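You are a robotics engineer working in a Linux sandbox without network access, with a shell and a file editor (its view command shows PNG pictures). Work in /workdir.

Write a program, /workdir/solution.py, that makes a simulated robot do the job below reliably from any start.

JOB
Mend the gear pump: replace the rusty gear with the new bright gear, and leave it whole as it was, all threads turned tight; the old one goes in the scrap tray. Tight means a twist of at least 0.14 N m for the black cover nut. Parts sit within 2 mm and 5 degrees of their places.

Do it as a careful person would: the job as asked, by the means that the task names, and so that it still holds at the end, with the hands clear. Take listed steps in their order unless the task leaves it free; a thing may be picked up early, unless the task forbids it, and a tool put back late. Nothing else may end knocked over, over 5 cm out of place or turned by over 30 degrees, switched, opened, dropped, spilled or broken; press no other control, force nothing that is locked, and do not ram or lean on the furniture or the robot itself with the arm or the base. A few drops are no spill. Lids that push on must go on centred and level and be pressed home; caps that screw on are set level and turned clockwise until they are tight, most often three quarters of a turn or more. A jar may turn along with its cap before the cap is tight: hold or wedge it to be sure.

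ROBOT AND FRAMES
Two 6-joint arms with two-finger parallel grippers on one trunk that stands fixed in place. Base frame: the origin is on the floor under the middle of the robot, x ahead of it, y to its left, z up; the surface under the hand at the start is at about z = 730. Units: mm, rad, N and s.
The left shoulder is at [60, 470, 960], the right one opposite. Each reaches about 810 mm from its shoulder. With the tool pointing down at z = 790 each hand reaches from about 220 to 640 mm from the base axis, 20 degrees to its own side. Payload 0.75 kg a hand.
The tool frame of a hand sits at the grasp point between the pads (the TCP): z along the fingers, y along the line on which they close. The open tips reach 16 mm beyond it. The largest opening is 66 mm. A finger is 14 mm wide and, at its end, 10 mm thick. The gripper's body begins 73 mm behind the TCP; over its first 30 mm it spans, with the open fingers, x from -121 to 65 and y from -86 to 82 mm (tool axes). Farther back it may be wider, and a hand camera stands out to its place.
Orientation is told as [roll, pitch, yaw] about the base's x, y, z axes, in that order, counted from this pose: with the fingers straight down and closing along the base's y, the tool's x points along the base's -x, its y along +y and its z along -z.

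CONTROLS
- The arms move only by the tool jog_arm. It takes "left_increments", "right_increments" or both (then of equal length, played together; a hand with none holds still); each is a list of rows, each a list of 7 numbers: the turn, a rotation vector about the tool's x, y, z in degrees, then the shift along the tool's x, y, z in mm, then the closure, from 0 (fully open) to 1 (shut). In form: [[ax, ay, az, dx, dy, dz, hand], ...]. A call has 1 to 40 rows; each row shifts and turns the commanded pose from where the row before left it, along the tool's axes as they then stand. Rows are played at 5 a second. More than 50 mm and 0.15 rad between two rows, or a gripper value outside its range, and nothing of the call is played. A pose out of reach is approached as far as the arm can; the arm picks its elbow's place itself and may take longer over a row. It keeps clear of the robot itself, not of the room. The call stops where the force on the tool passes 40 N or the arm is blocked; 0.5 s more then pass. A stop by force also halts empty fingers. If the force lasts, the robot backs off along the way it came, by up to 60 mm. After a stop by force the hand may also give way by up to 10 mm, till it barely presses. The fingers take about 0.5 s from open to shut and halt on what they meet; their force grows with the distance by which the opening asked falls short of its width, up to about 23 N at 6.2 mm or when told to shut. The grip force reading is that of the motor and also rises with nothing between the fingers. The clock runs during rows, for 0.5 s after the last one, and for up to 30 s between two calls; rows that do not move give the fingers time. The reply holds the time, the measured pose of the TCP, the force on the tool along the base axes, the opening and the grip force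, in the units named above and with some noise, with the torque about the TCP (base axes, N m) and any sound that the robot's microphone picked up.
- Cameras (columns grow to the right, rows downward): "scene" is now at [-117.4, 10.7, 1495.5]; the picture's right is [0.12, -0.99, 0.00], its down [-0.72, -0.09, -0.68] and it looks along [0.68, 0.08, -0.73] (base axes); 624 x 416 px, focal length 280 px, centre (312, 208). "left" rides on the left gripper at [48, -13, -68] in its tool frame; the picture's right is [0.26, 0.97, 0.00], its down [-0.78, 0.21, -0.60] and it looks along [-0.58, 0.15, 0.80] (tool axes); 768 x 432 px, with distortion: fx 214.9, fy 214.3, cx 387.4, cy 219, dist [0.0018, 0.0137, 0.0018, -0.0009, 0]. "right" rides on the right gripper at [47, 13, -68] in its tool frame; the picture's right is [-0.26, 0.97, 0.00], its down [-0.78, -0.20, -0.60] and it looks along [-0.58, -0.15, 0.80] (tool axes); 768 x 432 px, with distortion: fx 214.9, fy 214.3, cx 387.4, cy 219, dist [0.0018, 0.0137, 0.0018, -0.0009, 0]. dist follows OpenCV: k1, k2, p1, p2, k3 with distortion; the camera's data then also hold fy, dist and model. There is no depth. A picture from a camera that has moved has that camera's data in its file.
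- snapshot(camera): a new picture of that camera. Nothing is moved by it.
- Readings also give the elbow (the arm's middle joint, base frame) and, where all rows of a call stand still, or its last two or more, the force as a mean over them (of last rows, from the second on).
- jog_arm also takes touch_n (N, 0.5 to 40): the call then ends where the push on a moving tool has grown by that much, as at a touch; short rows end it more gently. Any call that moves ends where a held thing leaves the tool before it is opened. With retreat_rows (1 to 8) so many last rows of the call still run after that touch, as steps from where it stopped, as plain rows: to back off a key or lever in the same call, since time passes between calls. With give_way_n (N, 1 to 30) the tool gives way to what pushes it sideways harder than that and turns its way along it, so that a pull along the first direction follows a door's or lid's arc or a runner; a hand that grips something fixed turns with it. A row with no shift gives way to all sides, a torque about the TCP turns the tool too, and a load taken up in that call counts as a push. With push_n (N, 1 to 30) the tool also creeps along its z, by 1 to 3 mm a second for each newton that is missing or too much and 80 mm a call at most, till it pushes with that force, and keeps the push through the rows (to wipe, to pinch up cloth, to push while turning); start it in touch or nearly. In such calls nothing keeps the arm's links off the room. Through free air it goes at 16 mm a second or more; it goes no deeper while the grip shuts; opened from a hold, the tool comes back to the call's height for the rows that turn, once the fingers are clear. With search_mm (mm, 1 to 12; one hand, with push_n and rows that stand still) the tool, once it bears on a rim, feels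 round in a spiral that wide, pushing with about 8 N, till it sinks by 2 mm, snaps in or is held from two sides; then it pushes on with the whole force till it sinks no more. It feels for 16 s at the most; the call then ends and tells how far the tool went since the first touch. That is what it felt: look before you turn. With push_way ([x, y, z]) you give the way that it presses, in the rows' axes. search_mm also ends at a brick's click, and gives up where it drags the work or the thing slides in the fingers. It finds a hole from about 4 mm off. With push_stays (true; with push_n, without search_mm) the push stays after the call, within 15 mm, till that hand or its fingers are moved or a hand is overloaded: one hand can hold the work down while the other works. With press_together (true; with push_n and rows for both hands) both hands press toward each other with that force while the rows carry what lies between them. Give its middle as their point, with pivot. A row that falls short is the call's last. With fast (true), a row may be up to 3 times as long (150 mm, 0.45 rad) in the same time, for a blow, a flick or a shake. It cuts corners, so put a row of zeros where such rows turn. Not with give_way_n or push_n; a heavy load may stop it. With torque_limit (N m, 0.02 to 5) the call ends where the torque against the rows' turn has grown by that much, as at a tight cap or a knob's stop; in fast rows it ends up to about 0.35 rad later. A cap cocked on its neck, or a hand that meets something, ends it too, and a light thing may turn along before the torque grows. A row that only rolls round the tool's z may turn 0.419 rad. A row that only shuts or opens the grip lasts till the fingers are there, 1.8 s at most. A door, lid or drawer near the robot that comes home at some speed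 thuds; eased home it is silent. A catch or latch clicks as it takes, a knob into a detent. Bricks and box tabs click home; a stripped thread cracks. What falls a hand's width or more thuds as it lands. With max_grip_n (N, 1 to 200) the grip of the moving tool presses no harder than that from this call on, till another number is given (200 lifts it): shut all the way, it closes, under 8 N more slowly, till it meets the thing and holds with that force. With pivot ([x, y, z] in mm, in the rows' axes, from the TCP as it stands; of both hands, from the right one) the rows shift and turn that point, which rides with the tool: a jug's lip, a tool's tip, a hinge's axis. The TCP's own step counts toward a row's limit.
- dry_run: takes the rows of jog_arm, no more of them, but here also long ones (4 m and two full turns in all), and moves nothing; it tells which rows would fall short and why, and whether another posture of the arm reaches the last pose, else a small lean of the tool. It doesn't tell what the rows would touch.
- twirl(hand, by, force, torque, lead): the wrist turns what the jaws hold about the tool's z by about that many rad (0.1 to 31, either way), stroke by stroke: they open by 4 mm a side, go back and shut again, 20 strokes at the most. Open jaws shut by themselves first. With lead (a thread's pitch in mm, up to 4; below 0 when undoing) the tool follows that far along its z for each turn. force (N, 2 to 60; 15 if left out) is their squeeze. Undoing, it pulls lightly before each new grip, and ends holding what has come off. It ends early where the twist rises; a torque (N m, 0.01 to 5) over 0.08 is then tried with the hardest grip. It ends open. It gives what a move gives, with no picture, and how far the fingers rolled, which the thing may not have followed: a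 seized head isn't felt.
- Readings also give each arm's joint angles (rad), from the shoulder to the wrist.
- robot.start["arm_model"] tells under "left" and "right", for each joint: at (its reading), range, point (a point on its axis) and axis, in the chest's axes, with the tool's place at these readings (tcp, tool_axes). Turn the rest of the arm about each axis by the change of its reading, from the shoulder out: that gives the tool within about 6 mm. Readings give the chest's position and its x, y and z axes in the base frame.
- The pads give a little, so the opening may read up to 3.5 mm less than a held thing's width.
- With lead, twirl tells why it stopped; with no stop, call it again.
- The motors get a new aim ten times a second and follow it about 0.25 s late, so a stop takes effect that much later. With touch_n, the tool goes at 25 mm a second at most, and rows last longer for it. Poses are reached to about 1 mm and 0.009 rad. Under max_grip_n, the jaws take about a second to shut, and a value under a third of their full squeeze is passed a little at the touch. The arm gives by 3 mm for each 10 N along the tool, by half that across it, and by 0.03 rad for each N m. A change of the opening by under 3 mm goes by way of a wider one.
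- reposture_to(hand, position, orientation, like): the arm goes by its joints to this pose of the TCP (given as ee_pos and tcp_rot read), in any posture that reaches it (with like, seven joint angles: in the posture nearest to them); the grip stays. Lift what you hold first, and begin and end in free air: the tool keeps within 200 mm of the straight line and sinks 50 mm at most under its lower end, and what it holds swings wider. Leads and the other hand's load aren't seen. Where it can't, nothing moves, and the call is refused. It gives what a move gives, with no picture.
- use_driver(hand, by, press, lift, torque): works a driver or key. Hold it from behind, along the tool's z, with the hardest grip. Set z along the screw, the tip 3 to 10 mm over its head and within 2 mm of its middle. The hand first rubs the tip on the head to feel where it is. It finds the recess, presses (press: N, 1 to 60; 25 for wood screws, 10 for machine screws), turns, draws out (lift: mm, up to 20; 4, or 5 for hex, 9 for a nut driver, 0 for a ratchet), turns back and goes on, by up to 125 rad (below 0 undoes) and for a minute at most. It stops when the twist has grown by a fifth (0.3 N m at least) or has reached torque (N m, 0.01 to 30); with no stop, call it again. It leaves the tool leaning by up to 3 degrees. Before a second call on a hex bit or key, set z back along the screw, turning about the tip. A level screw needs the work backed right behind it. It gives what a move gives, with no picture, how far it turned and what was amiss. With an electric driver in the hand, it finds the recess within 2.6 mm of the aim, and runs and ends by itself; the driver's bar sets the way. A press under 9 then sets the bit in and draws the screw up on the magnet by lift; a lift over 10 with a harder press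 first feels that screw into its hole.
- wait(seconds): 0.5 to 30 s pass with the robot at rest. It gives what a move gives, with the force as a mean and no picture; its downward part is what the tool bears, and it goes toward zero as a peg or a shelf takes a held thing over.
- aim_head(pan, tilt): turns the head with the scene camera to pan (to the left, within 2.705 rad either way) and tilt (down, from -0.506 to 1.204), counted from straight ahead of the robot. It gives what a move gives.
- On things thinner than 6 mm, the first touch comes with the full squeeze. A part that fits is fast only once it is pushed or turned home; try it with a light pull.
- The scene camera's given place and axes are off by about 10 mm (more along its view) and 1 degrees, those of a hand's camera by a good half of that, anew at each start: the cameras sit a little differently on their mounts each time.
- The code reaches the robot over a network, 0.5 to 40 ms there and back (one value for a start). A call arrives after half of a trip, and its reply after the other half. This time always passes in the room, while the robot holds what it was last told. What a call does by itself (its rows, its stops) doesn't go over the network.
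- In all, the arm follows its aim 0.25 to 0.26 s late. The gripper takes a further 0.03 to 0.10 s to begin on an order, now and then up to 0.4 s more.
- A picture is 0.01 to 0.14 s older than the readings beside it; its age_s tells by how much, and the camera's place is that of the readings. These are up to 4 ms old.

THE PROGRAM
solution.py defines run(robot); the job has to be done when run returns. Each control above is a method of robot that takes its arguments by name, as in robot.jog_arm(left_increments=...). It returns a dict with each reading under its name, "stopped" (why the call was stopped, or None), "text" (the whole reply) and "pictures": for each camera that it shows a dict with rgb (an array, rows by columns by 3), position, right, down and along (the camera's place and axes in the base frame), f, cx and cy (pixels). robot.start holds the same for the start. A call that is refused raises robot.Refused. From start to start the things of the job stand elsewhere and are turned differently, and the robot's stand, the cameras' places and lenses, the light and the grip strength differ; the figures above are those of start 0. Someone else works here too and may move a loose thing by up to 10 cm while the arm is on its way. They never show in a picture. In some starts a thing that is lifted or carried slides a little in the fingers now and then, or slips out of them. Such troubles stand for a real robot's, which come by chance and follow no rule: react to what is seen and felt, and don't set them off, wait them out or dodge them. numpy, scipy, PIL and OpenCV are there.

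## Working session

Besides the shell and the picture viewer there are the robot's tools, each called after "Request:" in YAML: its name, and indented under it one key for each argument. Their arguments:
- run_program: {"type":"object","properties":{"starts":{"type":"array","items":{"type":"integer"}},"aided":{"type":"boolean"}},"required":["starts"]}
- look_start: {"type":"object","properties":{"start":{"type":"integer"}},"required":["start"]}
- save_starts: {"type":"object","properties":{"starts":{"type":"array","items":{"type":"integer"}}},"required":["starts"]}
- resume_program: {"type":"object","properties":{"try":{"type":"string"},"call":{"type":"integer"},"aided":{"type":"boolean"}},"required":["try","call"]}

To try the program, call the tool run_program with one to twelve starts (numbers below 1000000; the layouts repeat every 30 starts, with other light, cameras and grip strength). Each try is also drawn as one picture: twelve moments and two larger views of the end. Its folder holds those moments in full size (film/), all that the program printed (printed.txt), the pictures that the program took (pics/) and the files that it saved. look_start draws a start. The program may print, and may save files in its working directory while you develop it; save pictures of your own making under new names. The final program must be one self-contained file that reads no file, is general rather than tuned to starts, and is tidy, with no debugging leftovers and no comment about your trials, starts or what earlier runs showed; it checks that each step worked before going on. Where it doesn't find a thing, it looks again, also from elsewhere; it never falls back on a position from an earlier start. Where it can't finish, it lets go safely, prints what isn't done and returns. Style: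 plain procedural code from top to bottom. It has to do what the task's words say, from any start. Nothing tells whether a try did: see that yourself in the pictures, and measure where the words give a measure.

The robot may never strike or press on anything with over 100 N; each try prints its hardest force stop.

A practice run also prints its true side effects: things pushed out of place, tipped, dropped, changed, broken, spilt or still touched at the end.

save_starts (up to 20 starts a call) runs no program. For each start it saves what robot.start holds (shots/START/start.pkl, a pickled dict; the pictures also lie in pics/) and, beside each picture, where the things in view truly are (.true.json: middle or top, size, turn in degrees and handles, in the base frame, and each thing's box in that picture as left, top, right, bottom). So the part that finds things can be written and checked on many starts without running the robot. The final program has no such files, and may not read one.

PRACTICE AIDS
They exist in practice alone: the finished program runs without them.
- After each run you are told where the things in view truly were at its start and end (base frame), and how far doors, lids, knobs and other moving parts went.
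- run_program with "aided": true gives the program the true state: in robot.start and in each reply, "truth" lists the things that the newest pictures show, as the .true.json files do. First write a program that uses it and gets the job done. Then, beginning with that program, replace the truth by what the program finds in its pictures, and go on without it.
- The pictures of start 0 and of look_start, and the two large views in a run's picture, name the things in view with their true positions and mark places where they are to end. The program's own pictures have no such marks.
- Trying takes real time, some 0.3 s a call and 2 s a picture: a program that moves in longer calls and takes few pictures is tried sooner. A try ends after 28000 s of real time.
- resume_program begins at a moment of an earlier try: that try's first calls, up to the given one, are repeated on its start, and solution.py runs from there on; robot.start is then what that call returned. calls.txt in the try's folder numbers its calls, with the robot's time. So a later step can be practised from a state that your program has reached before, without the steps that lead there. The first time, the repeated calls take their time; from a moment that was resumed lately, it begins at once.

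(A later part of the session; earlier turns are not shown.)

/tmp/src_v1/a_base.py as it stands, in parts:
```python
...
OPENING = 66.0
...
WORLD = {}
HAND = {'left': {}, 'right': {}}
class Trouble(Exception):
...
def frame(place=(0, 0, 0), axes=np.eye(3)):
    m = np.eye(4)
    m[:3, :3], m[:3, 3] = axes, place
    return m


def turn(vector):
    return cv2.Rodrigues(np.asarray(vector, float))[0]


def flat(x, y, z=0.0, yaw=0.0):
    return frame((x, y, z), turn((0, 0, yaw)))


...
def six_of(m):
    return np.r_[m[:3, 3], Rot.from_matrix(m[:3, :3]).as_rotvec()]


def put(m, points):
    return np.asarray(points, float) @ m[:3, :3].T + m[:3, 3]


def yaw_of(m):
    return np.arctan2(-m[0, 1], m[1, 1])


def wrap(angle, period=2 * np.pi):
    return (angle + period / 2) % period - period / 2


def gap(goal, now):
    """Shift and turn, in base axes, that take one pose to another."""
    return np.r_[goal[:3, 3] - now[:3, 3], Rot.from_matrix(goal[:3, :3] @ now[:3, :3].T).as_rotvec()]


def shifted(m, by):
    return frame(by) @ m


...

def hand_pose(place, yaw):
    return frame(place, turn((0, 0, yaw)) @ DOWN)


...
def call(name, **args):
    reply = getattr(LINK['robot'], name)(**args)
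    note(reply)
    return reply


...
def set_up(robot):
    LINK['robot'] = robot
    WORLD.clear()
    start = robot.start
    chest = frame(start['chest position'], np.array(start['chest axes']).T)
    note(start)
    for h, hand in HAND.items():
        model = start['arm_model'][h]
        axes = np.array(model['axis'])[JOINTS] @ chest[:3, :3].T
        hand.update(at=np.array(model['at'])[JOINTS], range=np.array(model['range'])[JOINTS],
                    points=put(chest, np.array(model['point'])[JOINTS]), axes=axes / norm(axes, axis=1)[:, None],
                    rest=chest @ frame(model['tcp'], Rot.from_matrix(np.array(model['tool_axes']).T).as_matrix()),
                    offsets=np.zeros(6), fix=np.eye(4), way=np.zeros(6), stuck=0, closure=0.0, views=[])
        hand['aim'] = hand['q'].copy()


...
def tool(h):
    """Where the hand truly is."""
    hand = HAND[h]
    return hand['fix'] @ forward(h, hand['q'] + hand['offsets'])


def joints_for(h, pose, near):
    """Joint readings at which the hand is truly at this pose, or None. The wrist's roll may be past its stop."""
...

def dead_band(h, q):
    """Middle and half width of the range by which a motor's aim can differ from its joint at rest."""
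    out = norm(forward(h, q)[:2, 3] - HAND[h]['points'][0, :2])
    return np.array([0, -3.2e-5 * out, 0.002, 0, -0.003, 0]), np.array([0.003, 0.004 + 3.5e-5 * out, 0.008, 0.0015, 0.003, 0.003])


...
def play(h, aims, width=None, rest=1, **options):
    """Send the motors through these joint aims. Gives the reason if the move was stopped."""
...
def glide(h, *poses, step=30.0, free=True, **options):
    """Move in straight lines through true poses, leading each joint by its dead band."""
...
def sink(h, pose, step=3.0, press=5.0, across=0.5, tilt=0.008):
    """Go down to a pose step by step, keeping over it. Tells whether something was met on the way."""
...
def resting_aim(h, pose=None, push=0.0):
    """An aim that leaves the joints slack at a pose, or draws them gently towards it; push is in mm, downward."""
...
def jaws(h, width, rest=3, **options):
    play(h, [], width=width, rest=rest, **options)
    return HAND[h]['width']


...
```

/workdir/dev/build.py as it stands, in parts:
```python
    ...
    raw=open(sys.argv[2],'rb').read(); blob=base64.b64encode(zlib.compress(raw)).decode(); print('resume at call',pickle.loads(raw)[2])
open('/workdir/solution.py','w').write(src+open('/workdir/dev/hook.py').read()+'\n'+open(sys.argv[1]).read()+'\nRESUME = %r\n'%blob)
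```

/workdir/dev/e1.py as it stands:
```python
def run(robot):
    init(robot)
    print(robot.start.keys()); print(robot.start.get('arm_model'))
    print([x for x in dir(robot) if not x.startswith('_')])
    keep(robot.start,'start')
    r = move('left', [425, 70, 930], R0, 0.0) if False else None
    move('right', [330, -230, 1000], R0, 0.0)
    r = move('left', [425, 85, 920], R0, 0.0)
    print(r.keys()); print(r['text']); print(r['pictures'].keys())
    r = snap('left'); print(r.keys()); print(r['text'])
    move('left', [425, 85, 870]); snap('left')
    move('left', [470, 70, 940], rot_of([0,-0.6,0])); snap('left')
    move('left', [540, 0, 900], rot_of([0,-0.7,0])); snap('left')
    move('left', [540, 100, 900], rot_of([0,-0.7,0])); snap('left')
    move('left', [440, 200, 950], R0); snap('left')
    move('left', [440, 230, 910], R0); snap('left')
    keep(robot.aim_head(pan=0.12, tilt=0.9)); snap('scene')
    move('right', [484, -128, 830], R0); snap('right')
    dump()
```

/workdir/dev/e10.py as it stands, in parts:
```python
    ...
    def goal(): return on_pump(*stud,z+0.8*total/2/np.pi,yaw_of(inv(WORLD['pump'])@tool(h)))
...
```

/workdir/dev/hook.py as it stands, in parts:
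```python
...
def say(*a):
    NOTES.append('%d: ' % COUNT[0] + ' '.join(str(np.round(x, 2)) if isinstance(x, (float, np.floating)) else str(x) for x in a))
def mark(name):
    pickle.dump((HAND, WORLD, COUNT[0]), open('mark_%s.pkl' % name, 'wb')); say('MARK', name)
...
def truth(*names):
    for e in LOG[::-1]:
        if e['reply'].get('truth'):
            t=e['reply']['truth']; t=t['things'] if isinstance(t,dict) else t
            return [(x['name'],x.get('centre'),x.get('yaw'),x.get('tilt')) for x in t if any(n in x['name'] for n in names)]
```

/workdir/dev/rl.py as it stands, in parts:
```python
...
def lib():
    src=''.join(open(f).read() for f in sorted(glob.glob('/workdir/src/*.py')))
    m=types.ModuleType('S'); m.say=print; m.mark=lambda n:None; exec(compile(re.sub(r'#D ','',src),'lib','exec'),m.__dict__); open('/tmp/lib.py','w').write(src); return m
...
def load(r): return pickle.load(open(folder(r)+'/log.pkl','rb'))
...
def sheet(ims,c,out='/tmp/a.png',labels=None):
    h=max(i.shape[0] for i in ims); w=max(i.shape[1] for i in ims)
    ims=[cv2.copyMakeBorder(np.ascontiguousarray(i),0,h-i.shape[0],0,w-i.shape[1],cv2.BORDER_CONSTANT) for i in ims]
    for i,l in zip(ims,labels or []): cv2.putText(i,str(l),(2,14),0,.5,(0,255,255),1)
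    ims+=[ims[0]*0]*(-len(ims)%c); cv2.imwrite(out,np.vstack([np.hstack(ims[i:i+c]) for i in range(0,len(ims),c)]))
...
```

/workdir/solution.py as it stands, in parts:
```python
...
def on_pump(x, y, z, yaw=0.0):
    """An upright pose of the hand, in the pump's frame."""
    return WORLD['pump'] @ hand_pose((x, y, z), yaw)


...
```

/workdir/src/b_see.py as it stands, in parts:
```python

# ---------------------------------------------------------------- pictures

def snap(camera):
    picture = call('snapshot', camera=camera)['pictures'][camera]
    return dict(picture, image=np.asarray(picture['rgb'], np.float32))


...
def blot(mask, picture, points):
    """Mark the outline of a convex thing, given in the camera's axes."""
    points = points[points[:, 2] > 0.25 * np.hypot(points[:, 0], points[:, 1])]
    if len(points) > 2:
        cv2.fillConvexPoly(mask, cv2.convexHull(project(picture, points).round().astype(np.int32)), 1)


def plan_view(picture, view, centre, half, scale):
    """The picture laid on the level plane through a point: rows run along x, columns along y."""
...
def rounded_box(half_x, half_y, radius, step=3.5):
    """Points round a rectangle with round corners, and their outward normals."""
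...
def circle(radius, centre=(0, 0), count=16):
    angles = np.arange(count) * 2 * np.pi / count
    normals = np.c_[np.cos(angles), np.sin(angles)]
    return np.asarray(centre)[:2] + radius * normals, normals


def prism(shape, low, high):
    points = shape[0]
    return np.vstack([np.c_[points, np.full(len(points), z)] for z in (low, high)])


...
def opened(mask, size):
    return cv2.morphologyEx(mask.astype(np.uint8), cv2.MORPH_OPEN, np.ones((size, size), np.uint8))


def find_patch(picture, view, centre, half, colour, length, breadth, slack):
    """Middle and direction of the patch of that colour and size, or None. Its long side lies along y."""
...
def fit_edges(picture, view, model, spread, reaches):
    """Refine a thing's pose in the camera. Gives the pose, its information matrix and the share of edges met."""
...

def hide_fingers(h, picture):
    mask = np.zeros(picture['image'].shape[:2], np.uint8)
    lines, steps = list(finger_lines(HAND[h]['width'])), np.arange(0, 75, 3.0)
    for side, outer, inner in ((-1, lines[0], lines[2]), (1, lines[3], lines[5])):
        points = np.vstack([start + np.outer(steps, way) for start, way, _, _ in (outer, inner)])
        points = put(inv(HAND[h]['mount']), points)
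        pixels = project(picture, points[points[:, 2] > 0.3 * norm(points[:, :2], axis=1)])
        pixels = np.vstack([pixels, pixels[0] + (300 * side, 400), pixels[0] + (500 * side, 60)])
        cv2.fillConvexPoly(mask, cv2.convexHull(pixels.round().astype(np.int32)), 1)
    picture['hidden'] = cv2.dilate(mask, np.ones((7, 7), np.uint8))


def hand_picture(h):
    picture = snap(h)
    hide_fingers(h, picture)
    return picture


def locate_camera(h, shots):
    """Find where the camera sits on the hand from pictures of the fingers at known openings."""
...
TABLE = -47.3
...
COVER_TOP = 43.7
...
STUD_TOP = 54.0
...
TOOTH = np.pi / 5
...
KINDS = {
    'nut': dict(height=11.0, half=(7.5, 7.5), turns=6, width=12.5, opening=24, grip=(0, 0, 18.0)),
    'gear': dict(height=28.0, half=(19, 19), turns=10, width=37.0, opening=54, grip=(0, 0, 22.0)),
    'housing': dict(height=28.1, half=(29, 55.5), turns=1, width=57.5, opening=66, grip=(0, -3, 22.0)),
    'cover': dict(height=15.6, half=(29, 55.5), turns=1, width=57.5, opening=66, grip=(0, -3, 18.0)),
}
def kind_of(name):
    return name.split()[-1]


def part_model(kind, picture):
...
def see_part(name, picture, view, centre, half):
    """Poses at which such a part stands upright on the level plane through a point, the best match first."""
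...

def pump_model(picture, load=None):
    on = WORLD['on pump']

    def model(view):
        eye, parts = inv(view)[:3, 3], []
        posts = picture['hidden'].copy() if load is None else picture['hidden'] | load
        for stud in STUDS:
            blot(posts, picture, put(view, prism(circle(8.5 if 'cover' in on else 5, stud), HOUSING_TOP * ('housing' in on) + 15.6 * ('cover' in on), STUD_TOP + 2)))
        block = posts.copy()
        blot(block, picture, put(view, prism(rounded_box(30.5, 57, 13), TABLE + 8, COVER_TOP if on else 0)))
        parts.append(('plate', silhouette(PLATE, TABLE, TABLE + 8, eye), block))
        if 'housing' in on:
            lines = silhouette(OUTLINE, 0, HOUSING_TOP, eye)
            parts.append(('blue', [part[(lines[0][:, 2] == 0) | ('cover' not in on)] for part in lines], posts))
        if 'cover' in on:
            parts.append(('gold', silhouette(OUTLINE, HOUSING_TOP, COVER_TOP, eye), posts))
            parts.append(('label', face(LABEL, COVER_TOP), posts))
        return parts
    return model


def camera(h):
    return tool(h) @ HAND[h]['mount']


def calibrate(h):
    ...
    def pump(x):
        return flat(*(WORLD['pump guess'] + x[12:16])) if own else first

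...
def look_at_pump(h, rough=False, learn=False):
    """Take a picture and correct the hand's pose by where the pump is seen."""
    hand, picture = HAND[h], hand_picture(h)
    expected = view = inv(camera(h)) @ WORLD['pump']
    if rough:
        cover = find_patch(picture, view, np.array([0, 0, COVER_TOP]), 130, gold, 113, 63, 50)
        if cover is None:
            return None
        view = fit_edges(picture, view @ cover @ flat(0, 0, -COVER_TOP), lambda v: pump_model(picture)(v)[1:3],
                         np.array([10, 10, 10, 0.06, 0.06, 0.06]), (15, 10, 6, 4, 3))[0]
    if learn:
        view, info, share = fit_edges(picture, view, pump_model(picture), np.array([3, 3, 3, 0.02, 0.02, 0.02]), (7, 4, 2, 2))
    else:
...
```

View /tmp/a.png

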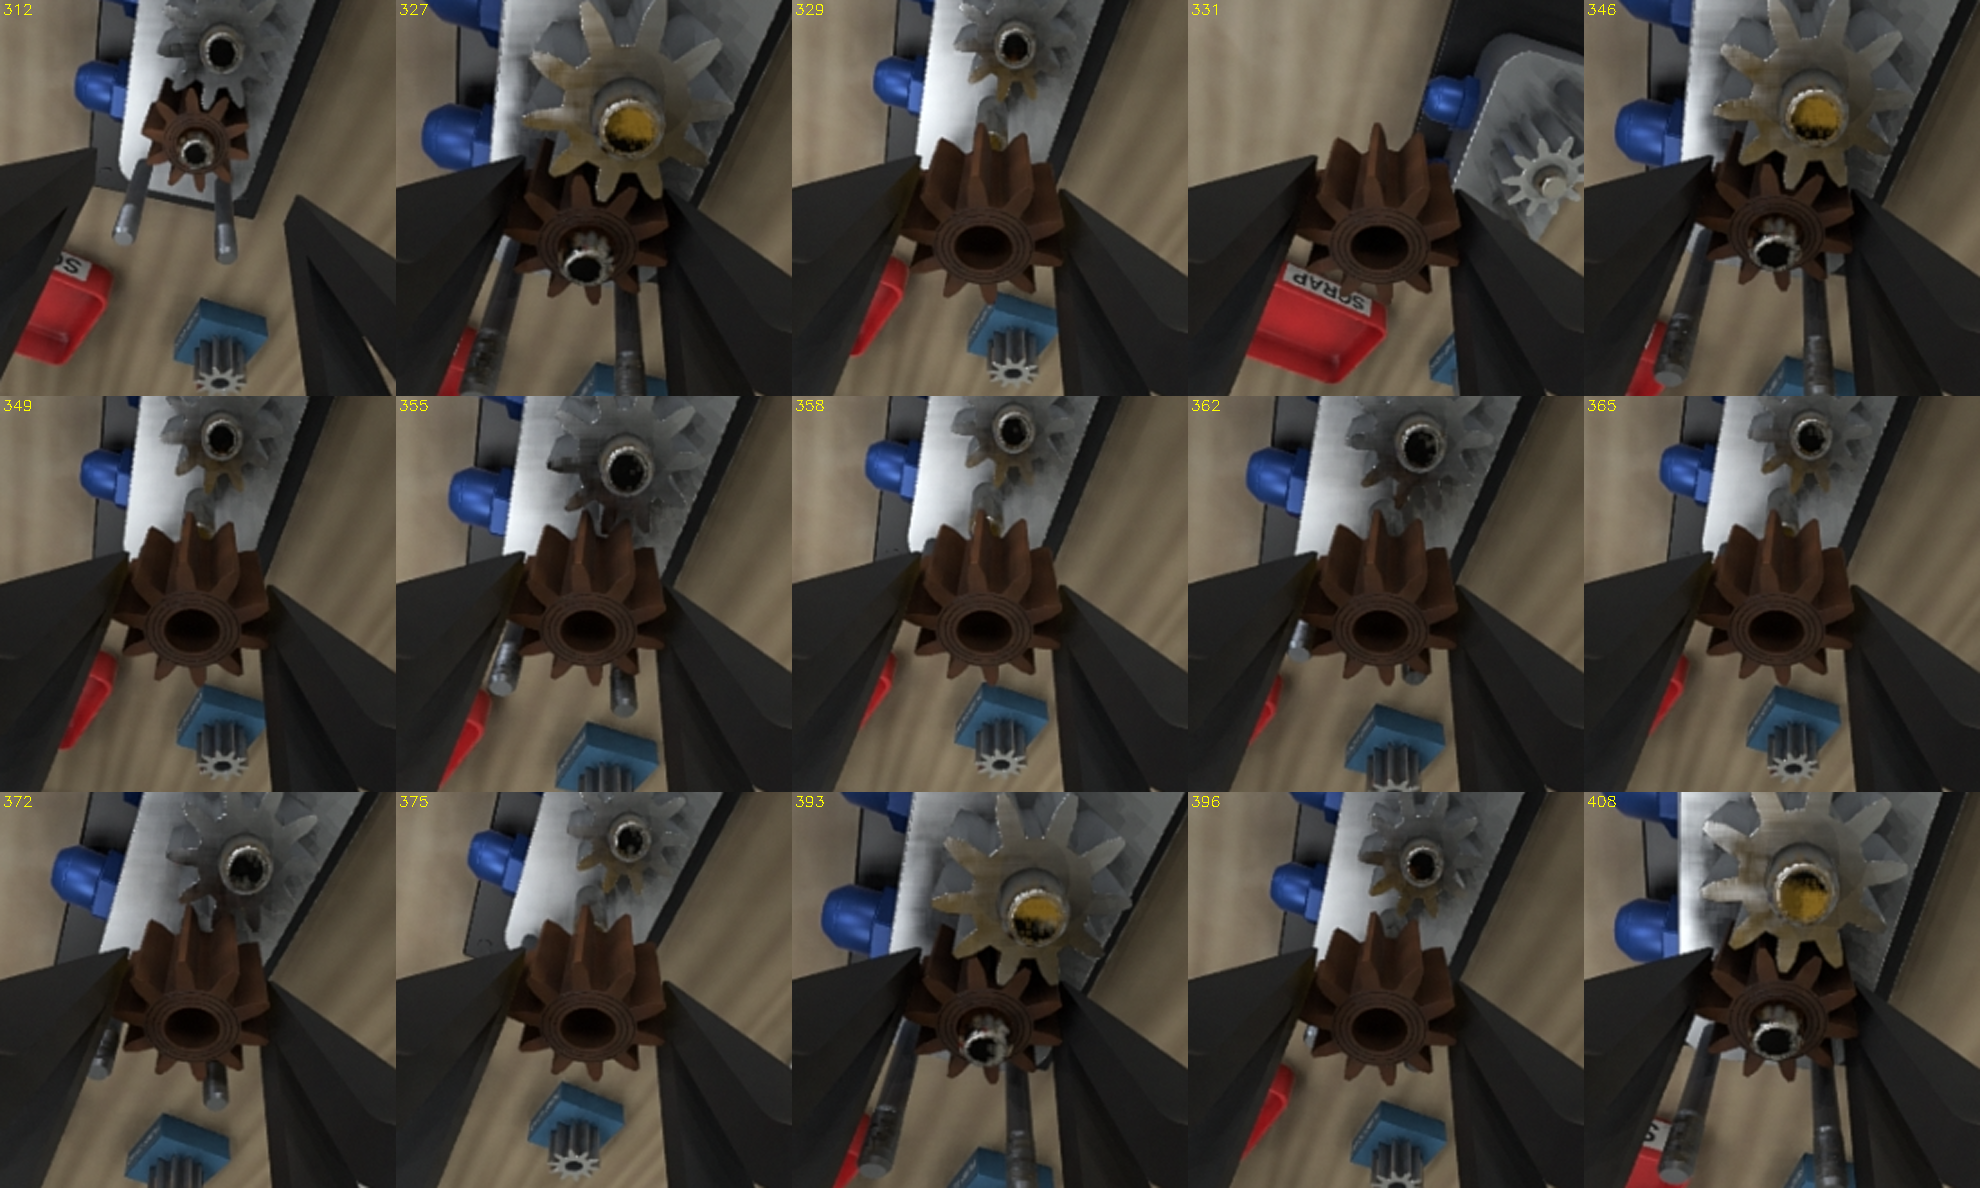

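```bash
cd /workdir && python - <<'EOF'
s=open('src/b_see.py').read()
s=s.replace('''def pump_model(picture, load=None):''','''def see_load(h, picture):
    """Where the held part now is in the hand, or None. It may have slid towards the finger tips."""
    hand, best = HAND[h], None
    kind = kind_of(hand['load'])
    spread = np.array([0.8, 0.8, 1.2, 0.03, 0.03, 0.03] if kind == 'nut' else [2.5, 2.5, 2.5, 0.05, 0.05, 0.06])
    for slide in (0, 2, 4, -2, 6, 8, -4, 10, 13, 16):
        guess = inv(hand['mount']) @ shifted(hand['held'], (0, 0, slide))
        seen, _, share = fit_edges(picture, guess, part_model(kind, picture), spread, (4, 3, 2, 2))
        if share > 0.55 and (best is None or share > best[0] + 0.08):
            best = share, hand['mount'] @ seen
        if share > 0.85:
            break
    #D say('load', hand['load'], best and best[0], best and six_of(best[1] @ inv(hand['held']))[3:] * 57.3, best and best[1][:3, 3])
    return best and best[1]


def load_mask(h, picture):
    hand, mask = HAND[h], np.zeros_like(picture['hidden'])
    if hand['load']:
        kind = KINDS[kind_of(hand['load'])]
        shape = rounded_box(kind['half'][0] + 2, kind['half'][1] + 2, min(kind['half'][0], 15))
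        blot(mask, picture, put(inv(hand['mount']) @ hand['held'], prism(shape, -6, kind['height'] + 1)))
    return mask


def pump_model(picture):''').replace("picture['hidden'].copy() if load is None else picture['hidden'] | load","picture['hidden'].copy()")
s=s.replace('''    hand, picture = HAND[h], hand_picture(h)
    expected = view = inv''','''    hand, picture = HAND[h], hand_picture(h)
    picture['hidden'] |= load_mask(h, picture)
    view = inv''')
s=s.replace("hide_fingers(h, picture)\n    return picture","hide_fingers(h, picture)\n    return picture")
open('src/b_see.py','w').write(s)
s=open('src/a_base.py').read()
s=s.replace("closure=0.0, views=[])","closure=0.0, views=[], load=None)")
s=s.replace('''def hand_pose(place, yaw):''','''def raised(m, by):
    return shifted(m, (0, 0, by))


def at_height(m, z):
    return raised(m, z - m[2, 3])


def hand_pose(place, yaw):''')
s=s.replace('''def dead_band(h, q):''','''def outward(h, place):
    way = np.r_[place[:2] - HAND[h]['points'][0, :2], 0]
    return way / norm(way)


def reaches(h, pose, spare=8.0):
    return joints_for(h, shifted(pose, outward(h, pose[:3, 3]) * spare), HAND[h]['at']) is not None


def leaned(h, pose, angle, pivot=0.0):
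    """The pose with the fingers tipped away from the shoulder, about a point so far ahead of them."""
    point = put(pose, (0, 0, pivot))
    spin = turn(np.cross(outward(h, point), (0, 0, 1)) * angle)
    return frame(point - spin @ point, spin) @ pose


def within_reach(h, pose, pivot=0.0, most=0.75):
    """The pose, leaned no more than the arm needs to get there, or None."""
    for angle in np.arange(0, most, 0.05):
        if reaches(h, leaned(h, pose, angle, pivot)):
            return leaned(h, pose, angle, pivot)
    return None


def dead_band(h, q):''')
open('src/a_base.py','w').write(s)
EOF
cat > src/c_task.py <<'EOF'


# ---------------------------------------------------------------- the bench

REST = {'left': (280, 320, 960), 'right': (280, -320, 960)}
BENCH_MIDDLE = np.array([430.0, 40.0])


def table_z():
    return WORLD['pump'][2, 3] + TABLE


def on_pump(x, y, z, yaw=0.0):
    """An upright pose of the hand, in the pump's frame."""
    return WORLD['pump'] @ hand_pose((x, y, z), yaw)


def scene_picture():
    picture = snap('scene')
    picture['hidden'] = np.zeros(picture['image'].shape[:2], np.uint8)
    axes = Rot.from_matrix(np.c_[picture['right'], picture['down'], picture['along']]).as_matrix()
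    picture['view'] = inv(WORLD['scene fix'] @ frame(picture['position'], axes))
    return picture


def survey():
    """Note where the bench is bare, and roughly where the tray and the carton stand."""
    for h in HAND:
        withdraw(h)
    picture = scene_picture()
    colours, seen, grid = plan_view(picture, picture['view'], np.r_[BENCH_MIDDLE, table_z()], 390, 3.0)
    colours = np.log(cv2.GaussianBlur(colours, (0, 0), 1.0) + 8)
    tints = np.dstack([colours[..., 0] - colours[..., 1], colours[..., 1] - colours[..., 2], colours[..., 1]])
    wood = np.median(tints[seen & (abs(grid[..., 0] - 380) < 130) & (abs(grid[..., 1] - 40) < 300)], axis=0)
    taken = opened((abs(tints - wood) > (0.1, 0.13, 0.6)).any(2) | ~seen, 4)
    WORLD['bench'] = taken, grid
    for name, colour, height, size in (('tray', red, 22, (112, 96, 50)), ('carton', teal, 15, (62, 55, 45))):
        found = find_patch(picture, picture['view'], np.r_[BENCH_MIDDLE - (0, 90), table_z() + height], 290, colour, *size)
        if found is not None:
            WORLD[name] = at_height(found, table_z())
        #D say(name, found is not None and six_of(found) * U, truth(name))


def obstacles(skip=None):
    """Boxes that stand on the bench: pose, half sizes and the height of the top."""
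    boxes = [(WORLD['pump'], (31, 58), WORLD['pump'][2, 3] + STUD_TOP + 2),
             (WORLD['pump'] @ flat(-8, 0), (58, 86), WORLD['pump'][2, 3] - 5)]
    boxes += [(WORLD[name], half, table_z() + height)
              for name, half, height in (('tray', (47, 57), 28), ('carton', (30, 30), 20)) if name in WORLD and name != skip]
    return boxes + [(pose, KINDS[kind_of(name)]['half'], pose[2, 3] + KINDS[kind_of(name)]['height'])
                    for name, pose in WORLD['parts'].items() if name != skip]


def beside(points, pose, half):
    """Level distance from points to a box."""
    return norm(np.maximum(abs(put(inv(pose), points)[..., :2]) - half, 0), axis=-1)


def clearance(pose, opening, skip):
    """How near the open hand comes to the things on the bench."""
    back = np.array([0.0, 15, 30, 50, 80])
    points = [np.c_[x * (7 + 0.25 * back), y * (opening / 2 + 4 + 0.36 * back), 16 - back] for x in (-1, 1) for y in (-1, 1)]
    points.append([(x, y, -73) for x in (-30, 30) for y in (-86, -43, 43, 86)] + [(65, 0, -68), (-121, 0, -98)])
    points = put(pose, np.vstack(points))
    return min(np.hypot(beside(points, box, half), np.maximum(points[:, 2] - top, 0)).min()
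               for box, half, top in obstacles(skip) if not (skip and top <= pose[2, 3] - 20))


def bare_spot(half, cost):
    """The cheapest place at which a box of these half sizes would stand on bare bench."""
    taken, grid = WORLD['bench']
    for box, size, _ in obstacles():
        taken = taken | (beside(grid, box, size) < 1)
    free = cv2.dilate(taken, np.ones((2 * (half[0] // 3) + 1, 2 * (half[1] // 3) + 1), np.uint8)) == 0
    room = 3 * cv2.distanceTransform(free.astype(np.uint8), cv2.DIST_L2, 3)[free]
    if not free.any():
        raise Trouble('there is no room on the bench')
    return grid[free][np.argmin(cost(grid[free]) + 3 * np.maximum(10 - room, 0))]


def span(h, places):
    return norm(places[..., :2] - HAND[h]['points'][0, :2], axis=-1)


def parking_place(name):
    kind = kind_of(name)
    wish = put(WORLD['pump'], {'nut': (-125, 60, 0), 'housing': (-115, 145, 0), 'cover': (-115, 235, 0)}[kind])
    place = bare_spot((18, 27) if kind == 'nut' else (63, 54),
                      lambda places: norm((places - wish)[:, :2] * (1, 2), axis=1) + 9 * np.maximum(span('left', places) - 560, 0))
    return flat(*place, np.pi / 2 * (kind != 'nut'))


def meeting_place():
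    """A bare place that both hands reach."""
    return flat(*bare_spot((33, 33), lambda places: span('right', places) + 9 * np.maximum(span('left', places) - 570, 0)
                           + 2 * np.maximum(80 - beside(places, WORLD['pump'], (31, 58)), 0)
                           + 0.9 * np.maximum(560 - span('right', places), 0)))


# ---------------------------------------------------------------- moving about

def travel(h, pose, **options):
    """Go to a pose, high enough over all that stands near the way."""
    hand, now = HAND[h], tool(h)
    hang = hand['held'][2, 3] + 4 if hand['load'] else 18
    way, high = np.linspace(now[:3, 3], pose[:3, 3], 25), max(now[2, 3], pose[2, 3])
    if norm((way[-1] - way[0])[:2]) > 12 or norm(gap(pose, now)[3:]) > 0.2:
        for box, half, top in obstacles():
            distance = beside(way, box, half).min()
            high = max(high, top + 12 + (hang if distance < 80 else -65 if distance < 135 else -np.inf))
    poses = [within_reach(h, p) for p in (at_height(now, high), at_height(pose, high))]
    if any(p is None for p in poses):
        raise Trouble('the %s hand cannot get to %s' % (h, pose[:3, 3].round()))
    return glide(h, *poses, pose, **options)


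def withdraw(h):
    if norm(tool(h)[:3, 3] - REST[h]) > 30:
        travel(h, hand_pose(REST[h], 0), step=40)


def facing(h, place):
    """The turn of the hand at which its camera is on the shoulder's side."""
    way = outward(h, place)
    return np.arctan2(way[1], way[0])


def view_pose(h, place, distance, yaw):
    return within_reach(h, hand_pose(place + (0, 0, distance), yaw), distance)


# ---------------------------------------------------------------- getting ready

def learn_camera(h):
    for place in ((300, 220, 900), (330, 200, 930), (290, 150, 890)):
        glide(h, hand_pose(np.multiply(place, (1, 1 if h == 'left' else -1, 1)), 0), step=40)
        shots = []
        for width in (14, 40, OPENING):
            jaws(h, width, rest=4)
            shots.append((snap(h), HAND[h]['width']))
        share = locate_camera(h, shots)
        #D say('fingers', h, share, HAND[h]['mount'][:3, 3])
        if share > 0.6:
            return
    raise Trouble('the %s camera does not show its fingers' % h)


def find_pump():
    WORLD['scene fix'] = np.eye(4)
    for h in HAND:
        glide(h, hand_pose(REST[h], 0), step=40)
    for pan, tilt in ((None, None), (0.1, 0.85), (0.35, 0.8), (-0.25, 0.8)):
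        if pan is not None:
            call('aim_head', pan=pan, tilt=tilt)
        picture = scene_picture()
        cover = find_patch(picture, picture['view'], np.r_[BENCH_MIDDLE, 730 - TABLE + COVER_TOP], 260, gold, 113, 63, 50)
        if cover is not None:
            WORLD['pump'] = raised(cover, -COVER_TOP)
            WORLD['pump guess'] = six_of(WORLD['pump'])[[0, 1, 2, 5]]
            return
    raise Trouble('the pump is not to be seen')


def learn_arm(h, views):
    """Look at the pump from all sides, to learn how the arm truly stands."""
    learn_camera(h)
    for x, y, distance, yaw in views:
        pose = view_pose(h, put(WORLD['pump'], (x, y, COVER_TOP)), distance, yaw + yaw_of(WORLD['pump']))
        if pose is not None:
            travel(h, pose)
            picture = look_at_pump(h, rough=len(HAND[h]['views']) < 3, learn=True)
            #D say('view', h, picture and picture['share'], picture and picture['seen'] * U, np.degrees(HAND[h]['offsets']), six_of(WORLD['pump']))
    if len(HAND[h]['views']) < len(views) // 2:
        raise Trouble('the %s camera does not show the pump' % h)


def get_ready():
    WORLD.update({'on pump': {'housing', 'cover'}, 'parts': {}})
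    find_pump()
    rough = WORLD['pump']
    learn_arm('left', [(-35, 0, 96, 0), (-60, 60, 66, -0.8), (-5, 60, 61, -1.57), (-70, 10, 46, 0), (-10, 30, 46, 0.2),
                       (-25, -20, 56, 0.8), (0, -30, 51, 1.57), (0, -20, 46, -0.4)])
    WORLD['scene fix'] = frame(WORLD['pump'][:3, 3] - rough[:3, 3])
    withdraw('left')
    learn_arm('right', [(0, 0, 130, 0.6), (10, 0, 100, 0), (0, 20, 100, 1.57), (-20, -30, 70, 0.9), (0, -20, 90, -0.8)])
    survey()


# ---------------------------------------------------------------- picking up and setting down

def sight(h, name, half):
    """Where a loose part stands near its last known place, by one picture; or None."""
    picture, last, found = hand_picture(h), WORLD['parts'][name], []
    floors = [last[2, 3]] if half < 30 or kind_of(name) != 'gear' else [table_z() + 1, table_z() + 20]
    for floor in floors:
        found += see_part(name, picture, inv(camera(h)), np.r_[last[:2, 3], floor], half)
    found = [(norm(pose[:2, 3] - last[:2, 3]) - 100 * share, pose) for share, pose in found]
    #D say('sight', name, [(round(c), six_of(p)[[0, 1, 2, 5]] * (1, 1, 1, 57.3)) for c, p in found][:3], truth(name.split()[-1]))
    if not found:
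        return None
    WORLD['parts'][name] = min(found, key=lambda item: item[0])[1]
    return WORLD['parts'][name]


def find_part(h, name):
    last = WORLD['parts'][name]
    top = last[:3, 3] + (0, 0, KINDS[kind_of(name)]['height'])
    for by, distance, yaw in (((0, 0), 75, 0), ((20, 0), 130, 0), ((0, -50), 120, -1.2), ((0, 50), 120, 1.2), ((80, 0), 120, 0),
                              ((-70, 0), 120, 0)):
        pose = view_pose(h, top + (*by, 0), distance, yaw)
        if pose is not None:
            travel(h, pose, width=OPENING)
            if sight(h, name, 130) is not None:
                return WORLD['parts'][name]
    raise Trouble('the %s is not to be seen' % name)


def grips(name, phase=0.0, leans=(0,)):
    """The poses of the hand, in a part's frame, at which it can hold the part."""
    kind = KINDS[kind_of(name)]
    yaws = phase + np.arange(kind['turns']) * 2 * np.pi / kind['turns'] if kind['turns'] > 1 else [-np.pi / 2]
    return [hand_pose(kind['grip'], yaw) @ frame(axes=turn((0, -lean, 0))) for lean in leans for yaw in yaws]


def best_grip(h, name, choices, goal=None):
    """Of these grips the one with most room round it that the arm reaches, also at the goal."""
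    part, opening = WORLD['parts'][name], KINDS[kind_of(name)]['opening']

    def cost(grip):
        pose = part @ grip
        return (60 * np.arccos(min(-grip[2, 2], 1)) - 2 * min(clearance(pose, opening, name), 15)
                + 4 * abs(wrap(yaw_of(pose) - facing(h, part[:3, 3]))) - 6 * pose[0, 0] * (part[0, 3] > 450))

    for grip in sorted(choices, key=cost):
        places = [part] if goal is None else [part, carried_to(h, part, goal)]
        if all(reaches(h, raised(place @ grip, up)) for place in places for up in (0, 45)):
            return grip
    return None


def carried_to(h, part, goal):
    """The pose that a part has at the goal when the arm only swings over."""
    return flat(*goal[:3, 3], yaw_of(part) + facing(h, goal[:3, 3]) - facing(h, part[:3, 3]))


def holding(h):
    """Check by feel and by sight that the part is still in the hand, and note how it sits there."""
    hand = HAND[h]
    if hand['load'] and abs(hand['width'] - KINDS[kind_of(hand['load'])]['width']) < 3.5:
        held = see_load(h, hand_picture(h))
        hand['held'] = hand['held'] if held is None else held
        return True
    return False


def clamp(h, name, part):
    """Shut the jaws on a part that stands at this pose. Tells whether they have it."""
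    play(h, [resting_aim(h)])
    if abs(jaws(h, 0) - KINDS[kind_of(name)]['width']) > 2:
        return False
    held = inv(tool(h)) @ part
    grip = put(held, KINDS[kind_of(name)]['grip'])
    HAND[h].update(load=name, held=shifted(held, (0, -grip[1], 0)))
    WORLD['parts'].pop(name, None)
    return True


def rise(h, by, step=12.0):
    glide(h, within_reach(h, raised(tool(h), by)), step=step, free=False)


def pick_up(h, name, choices, goal=None):
    """Take a loose part from the bench. Gives False if this arm does not reach it."""
    kind = KINDS[kind_of(name)]
    for _ in range(5):
        part = find_part(h, name)
        grip = best_grip(h, name, choices, goal)
        if grip is None:
            return False
        travel(h, raised(part @ grip, kind['height'] - kind['grip'][2] + 30), width=kind['opening'], step=20)
        near = sight(h, name, 25)
        if near is None or norm(near[:2, 3] - part[:2, 3]) > 8:
            continue
        part = flat(*near[:3, 3], yaw_of(part) + wrap(yaw_of(near) - yaw_of(part), 2 * np.pi / kind['turns']))
        sink(h, part @ grip, across=0.7)
        #D say('at grip', name, gap(part @ grip, tool(h)) * U)
        if gap(part @ grip, tool(h))[2] > -4 and clamp(h, name, part):
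            rise(h, 15)
            if holding(h):
                return True
            lose_load(h)
        jaws(h, kind['opening'])
        rise(h, 45)
    raise Trouble('the %s could not be picked up' % name)


def lose_load(h):
    """Note that the part has left the hand; it is to be looked for below."""
    hand = HAND[h]
    #D say('LOST', hand['load'], truth(hand['load'].split()[-1]))
    WORLD['parts'][hand['load']] = flat(*tool(h)[:2, 3], table_z())
    hand['load'] = None


def let_go(h, opening=None):
    hand = HAND[h]
    play(h, [resting_aim(h)])
    part = tool(h) @ hand['held']
    jaws(h, opening or KINDS[kind_of(hand['load'])]['opening'])
    hand['load'] = None
    rise(h, 45)
    return part


def set_down(h, place):
    """Stand the held part on the bench. Gives False if it slipped out on the way."""
    hand = HAND[h]
    name = hand['load']
    travel(h, raised(place, 16) @ inv(hand['held']))
    if not holding(h):
        lose_load(h)
        return False
    sink(h, raised(place, -12) @ inv(hand['held']), across=1.0, press=4.0)
    #D say('set down', name, gap(tool(h) @ hand['held'], place) * U)
    part = let_go(h)
    WORLD['parts'][name] = flat(*part[:2, 3], place[2, 3], yaw_of(part))
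    return True
EOF
cat > dev/e14.py <<'EOF'
def main(robot):
    set_up(robot); get_ready(); mark('ready')
    WORLD['parts']['new gear']=raised(WORLD['carton'],20)
    name='new gear'; goal=meeting_place(); say('meet',goal[:3,3])
    ok=pick_up('right',name,grips(name,TOOTH/2,(0,.12,.24,.36,.48,.6)),goal); say('picked',ok)
    set_down('right',carried_to('right',tool('right')@HAND['right']['held'],goal)); withdraw('right'); mark('relay')
    for k in range(8):
        h='left'
        ok=pick_up(h,name,grips(name)); say('picked',ok)
        travel(h,on_pump(-110,140,90,0)); 
        if not holding(h): lose_load(h); continue
        glide(h,on_pump(-120,240,90,0),on_pump(-90,120,90,-1),on_pump(-110,140,60,0))
        if not holding(h): lose_load(h); continue
        place=WORLD['pump']@flat(-110,130+60*(k%2),TABLE,yaw_of(inv(WORLD['pump'])@tool(h)@HAND[h]['held']))
        set_down(h,place)
EOF
python - <<'EOF'
s=open('/workdir/dev/hook.py').read()
s=s.replace("return [(x['name'],x.get('centre'),x.get('yaw'),x.get('tilt')) for x in t if any(n in x['name'] for n in names)]","return ['%s %s y%d t%d'%(x['name'].split()[0],[int(v) for v in x['centre']],x.get('yaw'),x.get('tilt',0)) for x in t if 'centre' in x and any(x['name'].endswith(n) for n in names)]")
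open('/workdir/dev/hook.py','w').write(s)
EOF
cat > /tmp/t4.py <<'EOF'
import sys,time,json; sys.path.insert(0,'/workdir/dev')
from rl import *
S=lib(); ims=[]
S.U=np.array([1,1,1,57.3,57.3,57.3]); S.truth=lambda *a:''; S.say=lambda *a:None
for s in range(30):
    st=pickle.load(open('/workdir/shots/%d/start.pkl'%s,'rb'))
    class R: start=st
    S.set_up(R); p=st['pictures']['scene']; S.snap=lambda c:dict(p,image=np.asarray(p['rgb'],np.float32)); S.glide=lambda *a,**k:None; S.withdraw=lambda h:None
    S.WORLD.update({'on pump':{'housing','cover'},'parts':{}})
    S.find_pump(); T={t['name']:t for t in json.load(open('/workdir/shots/%d/pics/000_scene.true.json'%s))['things']}
    true=S.flat(*T['gold pump cover']['centre'][:2],777.3); S.WORLD['scene fix']=S.frame(true[:3,3]-S.WORLD['pump'][:3,3]); S.WORLD['pump']=true
    S.survey(); taken,grid=S.WORLD['bench']
    err=lambda a,b:(S.WORLD[a][:2,3]-T[b]['centre'][:2]).round() if a in S.WORLD and b in T else (a in S.WORLD,b in T)
    pp=S.scene_picture(); c,_,_=S.plan_view(pp,pp['view'],np.r_[S.BENCH_MIDDLE,730],390,3.0); im=c[:,:,::-1].astype(np.uint8).copy(); im[taken>0]=im[taken>0]//2+np.array([60,0,60],np.uint8)
    f=lambda P:np.array([[(y-40+390)/3,(x-430+390)/3] for x,y in P[:,:2]]).round().astype(np.int32)
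    for n in ('a nut','b nut','c nut','cover','housing'):
        S.WORLD['parts'][n]=S.parking_place(n); hx,hy=S.KINDS[S.kind_of(n)]['half']
        cv2.polylines(im,[f(S.put(S.WORLD['parts'][n],[[hx,hy,0],[-hx,hy,0],[-hx,-hy,0],[hx,-hy,0]]))],True,(0,255,0))
    m=S.meeting_place(); cv2.circle(im,tuple(f(m[None,:3,3])[0].tolist()),6,(0,255,255))
    print(s,'tray',err('tray','scrap tray'),'carton',err('carton','gear carton'),'meet',m[:2,3],S.span('left',m[:3,3]).round(),S.span('right',m[:3,3]).round())
    ims.append(cv2.resize(im[::-1,::-1][60:215],None,fx=1.25,fy=1.25))
sheet(ims,6,labels=range(30))
EOF
python /tmp/t4.py
```

```text
Traceback (most recent call last):
  File "/tmp/t4.py", line 8, in <module>
    S.set_up(R); p=st['pictures']['scene']; S.snap=lambda c:dict(p,image=np.asarray(p['rgb'],np.float32)); S.glide=lambda *a,**k:None; S.withdraw=lambda h:None
    ~~~~~~~~^^^
  File "lib", line 116, in set_up
KeyError: 'arm_model'
```

View /tmp/a.png

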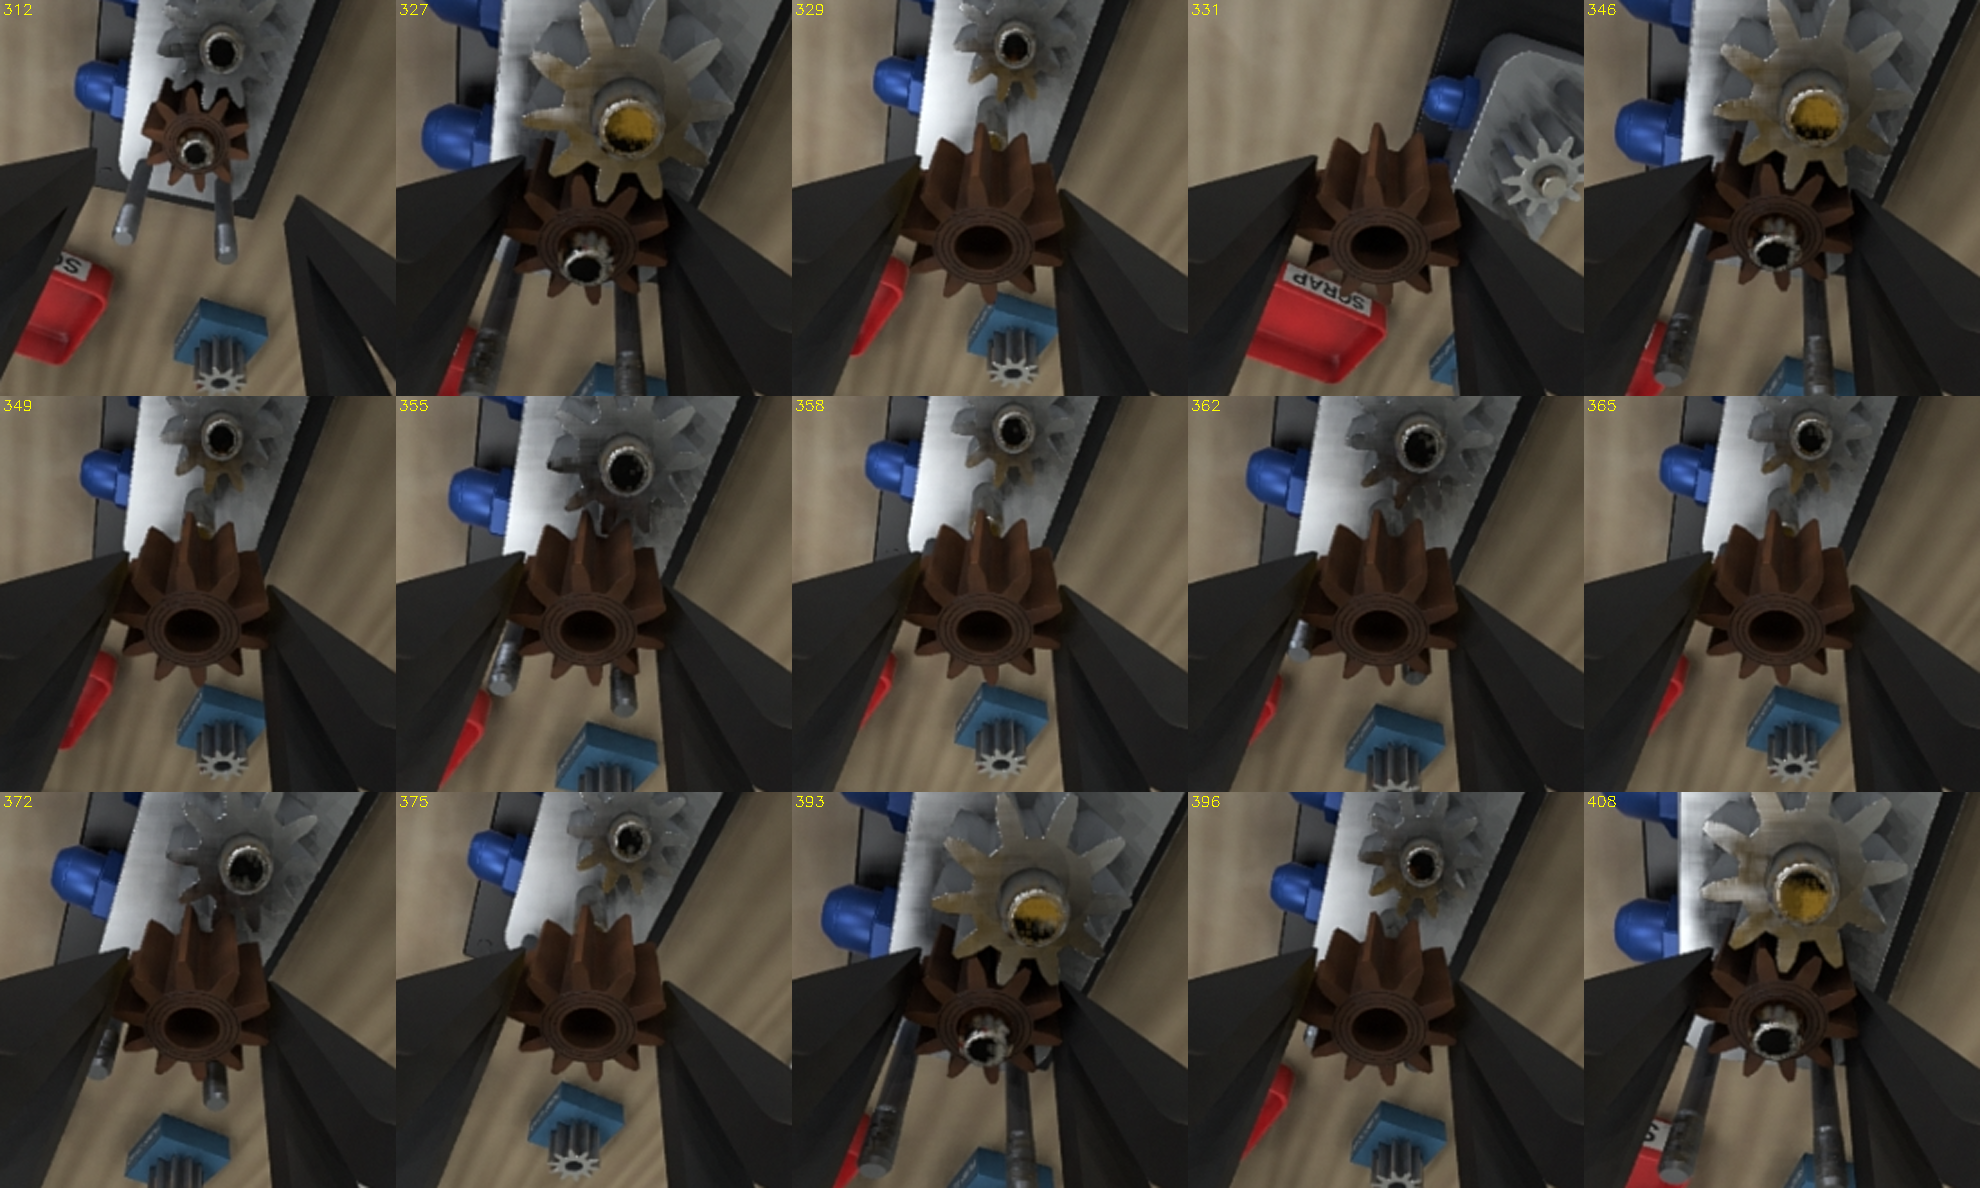

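```bash
cd /workdir && sed -i "s/    S.set_up(R); /    pic(S,E0); /; s/^S=lib(); ims=\[\]/S=lib(); ims=[]; E0=[e for e in load('017') if e['name']=='snapshot'][0]/" /tmp/t4.py && python /tmp/t4.py
```

```text
0 tray [ 5. -6.] carton (False, True) meet [271. -11.] 526.0 504.0
1 tray [ 3. -2.] carton (False, True) meet [409. 208.] 437.0 762.0
2 tray [ 2. -1.] carton (False, True) meet [274. -44.] 557.0 476.0
3 tray [4. 1.] carton (False, True) meet [280. -53.] 568.0 471.0
4 tray [-1. -6.] carton (False, True) meet [265. -59.] 568.0 459.0
5 tray [ 7. -3.] carton (False, True) meet [277. -26.] 542.0 493.0
6 tray [2. 1.] carton (False, True) meet [271. -17.] 531.0 499.0
7 tray [ 4. -2.] carton (False, True) meet [274.  31.] 489.0 544.0
8 tray [ 5. -1.] carton (False, True) meet [277. -23.] 539.0 496.0
9 tray [-1. -5.] carton (False, True) meet [268.  49.] 470.0 558.0
10 tray [-0.  2.] carton (False, True) meet [274.  34.] 486.0 547.0
11 tray [3. 4.] carton (False, True) meet [280.  37.] 486.0 552.0
12 tray [ 8. -6.] carton (False, True) meet [277. -56.] 569.0 467.0
13 tray [1. 1.] carton (False, True) meet [271.  82.] 442.0 590.0
14 tray [ 2. -0.] carton (False, True) meet [274. 109.] 420.0 617.0
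15 tray [-1.  1.] carton (False, True) meet [274.  64.] 459.0 575.0
16 tray [6. 1.] carton (False, True) meet [280.  37.] 486.0 552.0
17 tray [3. 0.] carton (False, True) meet [277. 124.] 409.0 632.0
18 tray [2. 0.] carton (False, True) meet [271.   7.] 509.0 521.0
19 tray [ 5. -5.] carton (False, True) meet [271. -59.] 570.0 461.0
20 tray [6. 2.] carton (False, True) meet [277.  46.] 477.0 559.0
21 tray [4. 2.] carton (False, True) meet [277. -38.] 553.0 483.0
22 tray [5. 1.] carton (False, True) meet [274.  79.] 446.0 589.0
23 tray [9. 1.] carton (False, True) meet [277. -38.] 553.0 483.0
24 tray [-2. -0.] carton (False, True) meet [271.  -8.] 523.0 507.0
25 tray [1. 2.] carton (False, True) meet [274. -56.] 568.0 465.0
26 tray [5. 0.] carton (False, True) meet [274. -53.] 565.0 468.0
27 tray [ 2. -1.] carton (False, True) meet [274.  19.] 500.0 533.0
28 tray [-2. -8.] carton (False, True) meet [268. -23.] 535.0 492.0
29 tray [-5. -4.] carton (False, True) meet [265.  67.] 453.0 574.0
```

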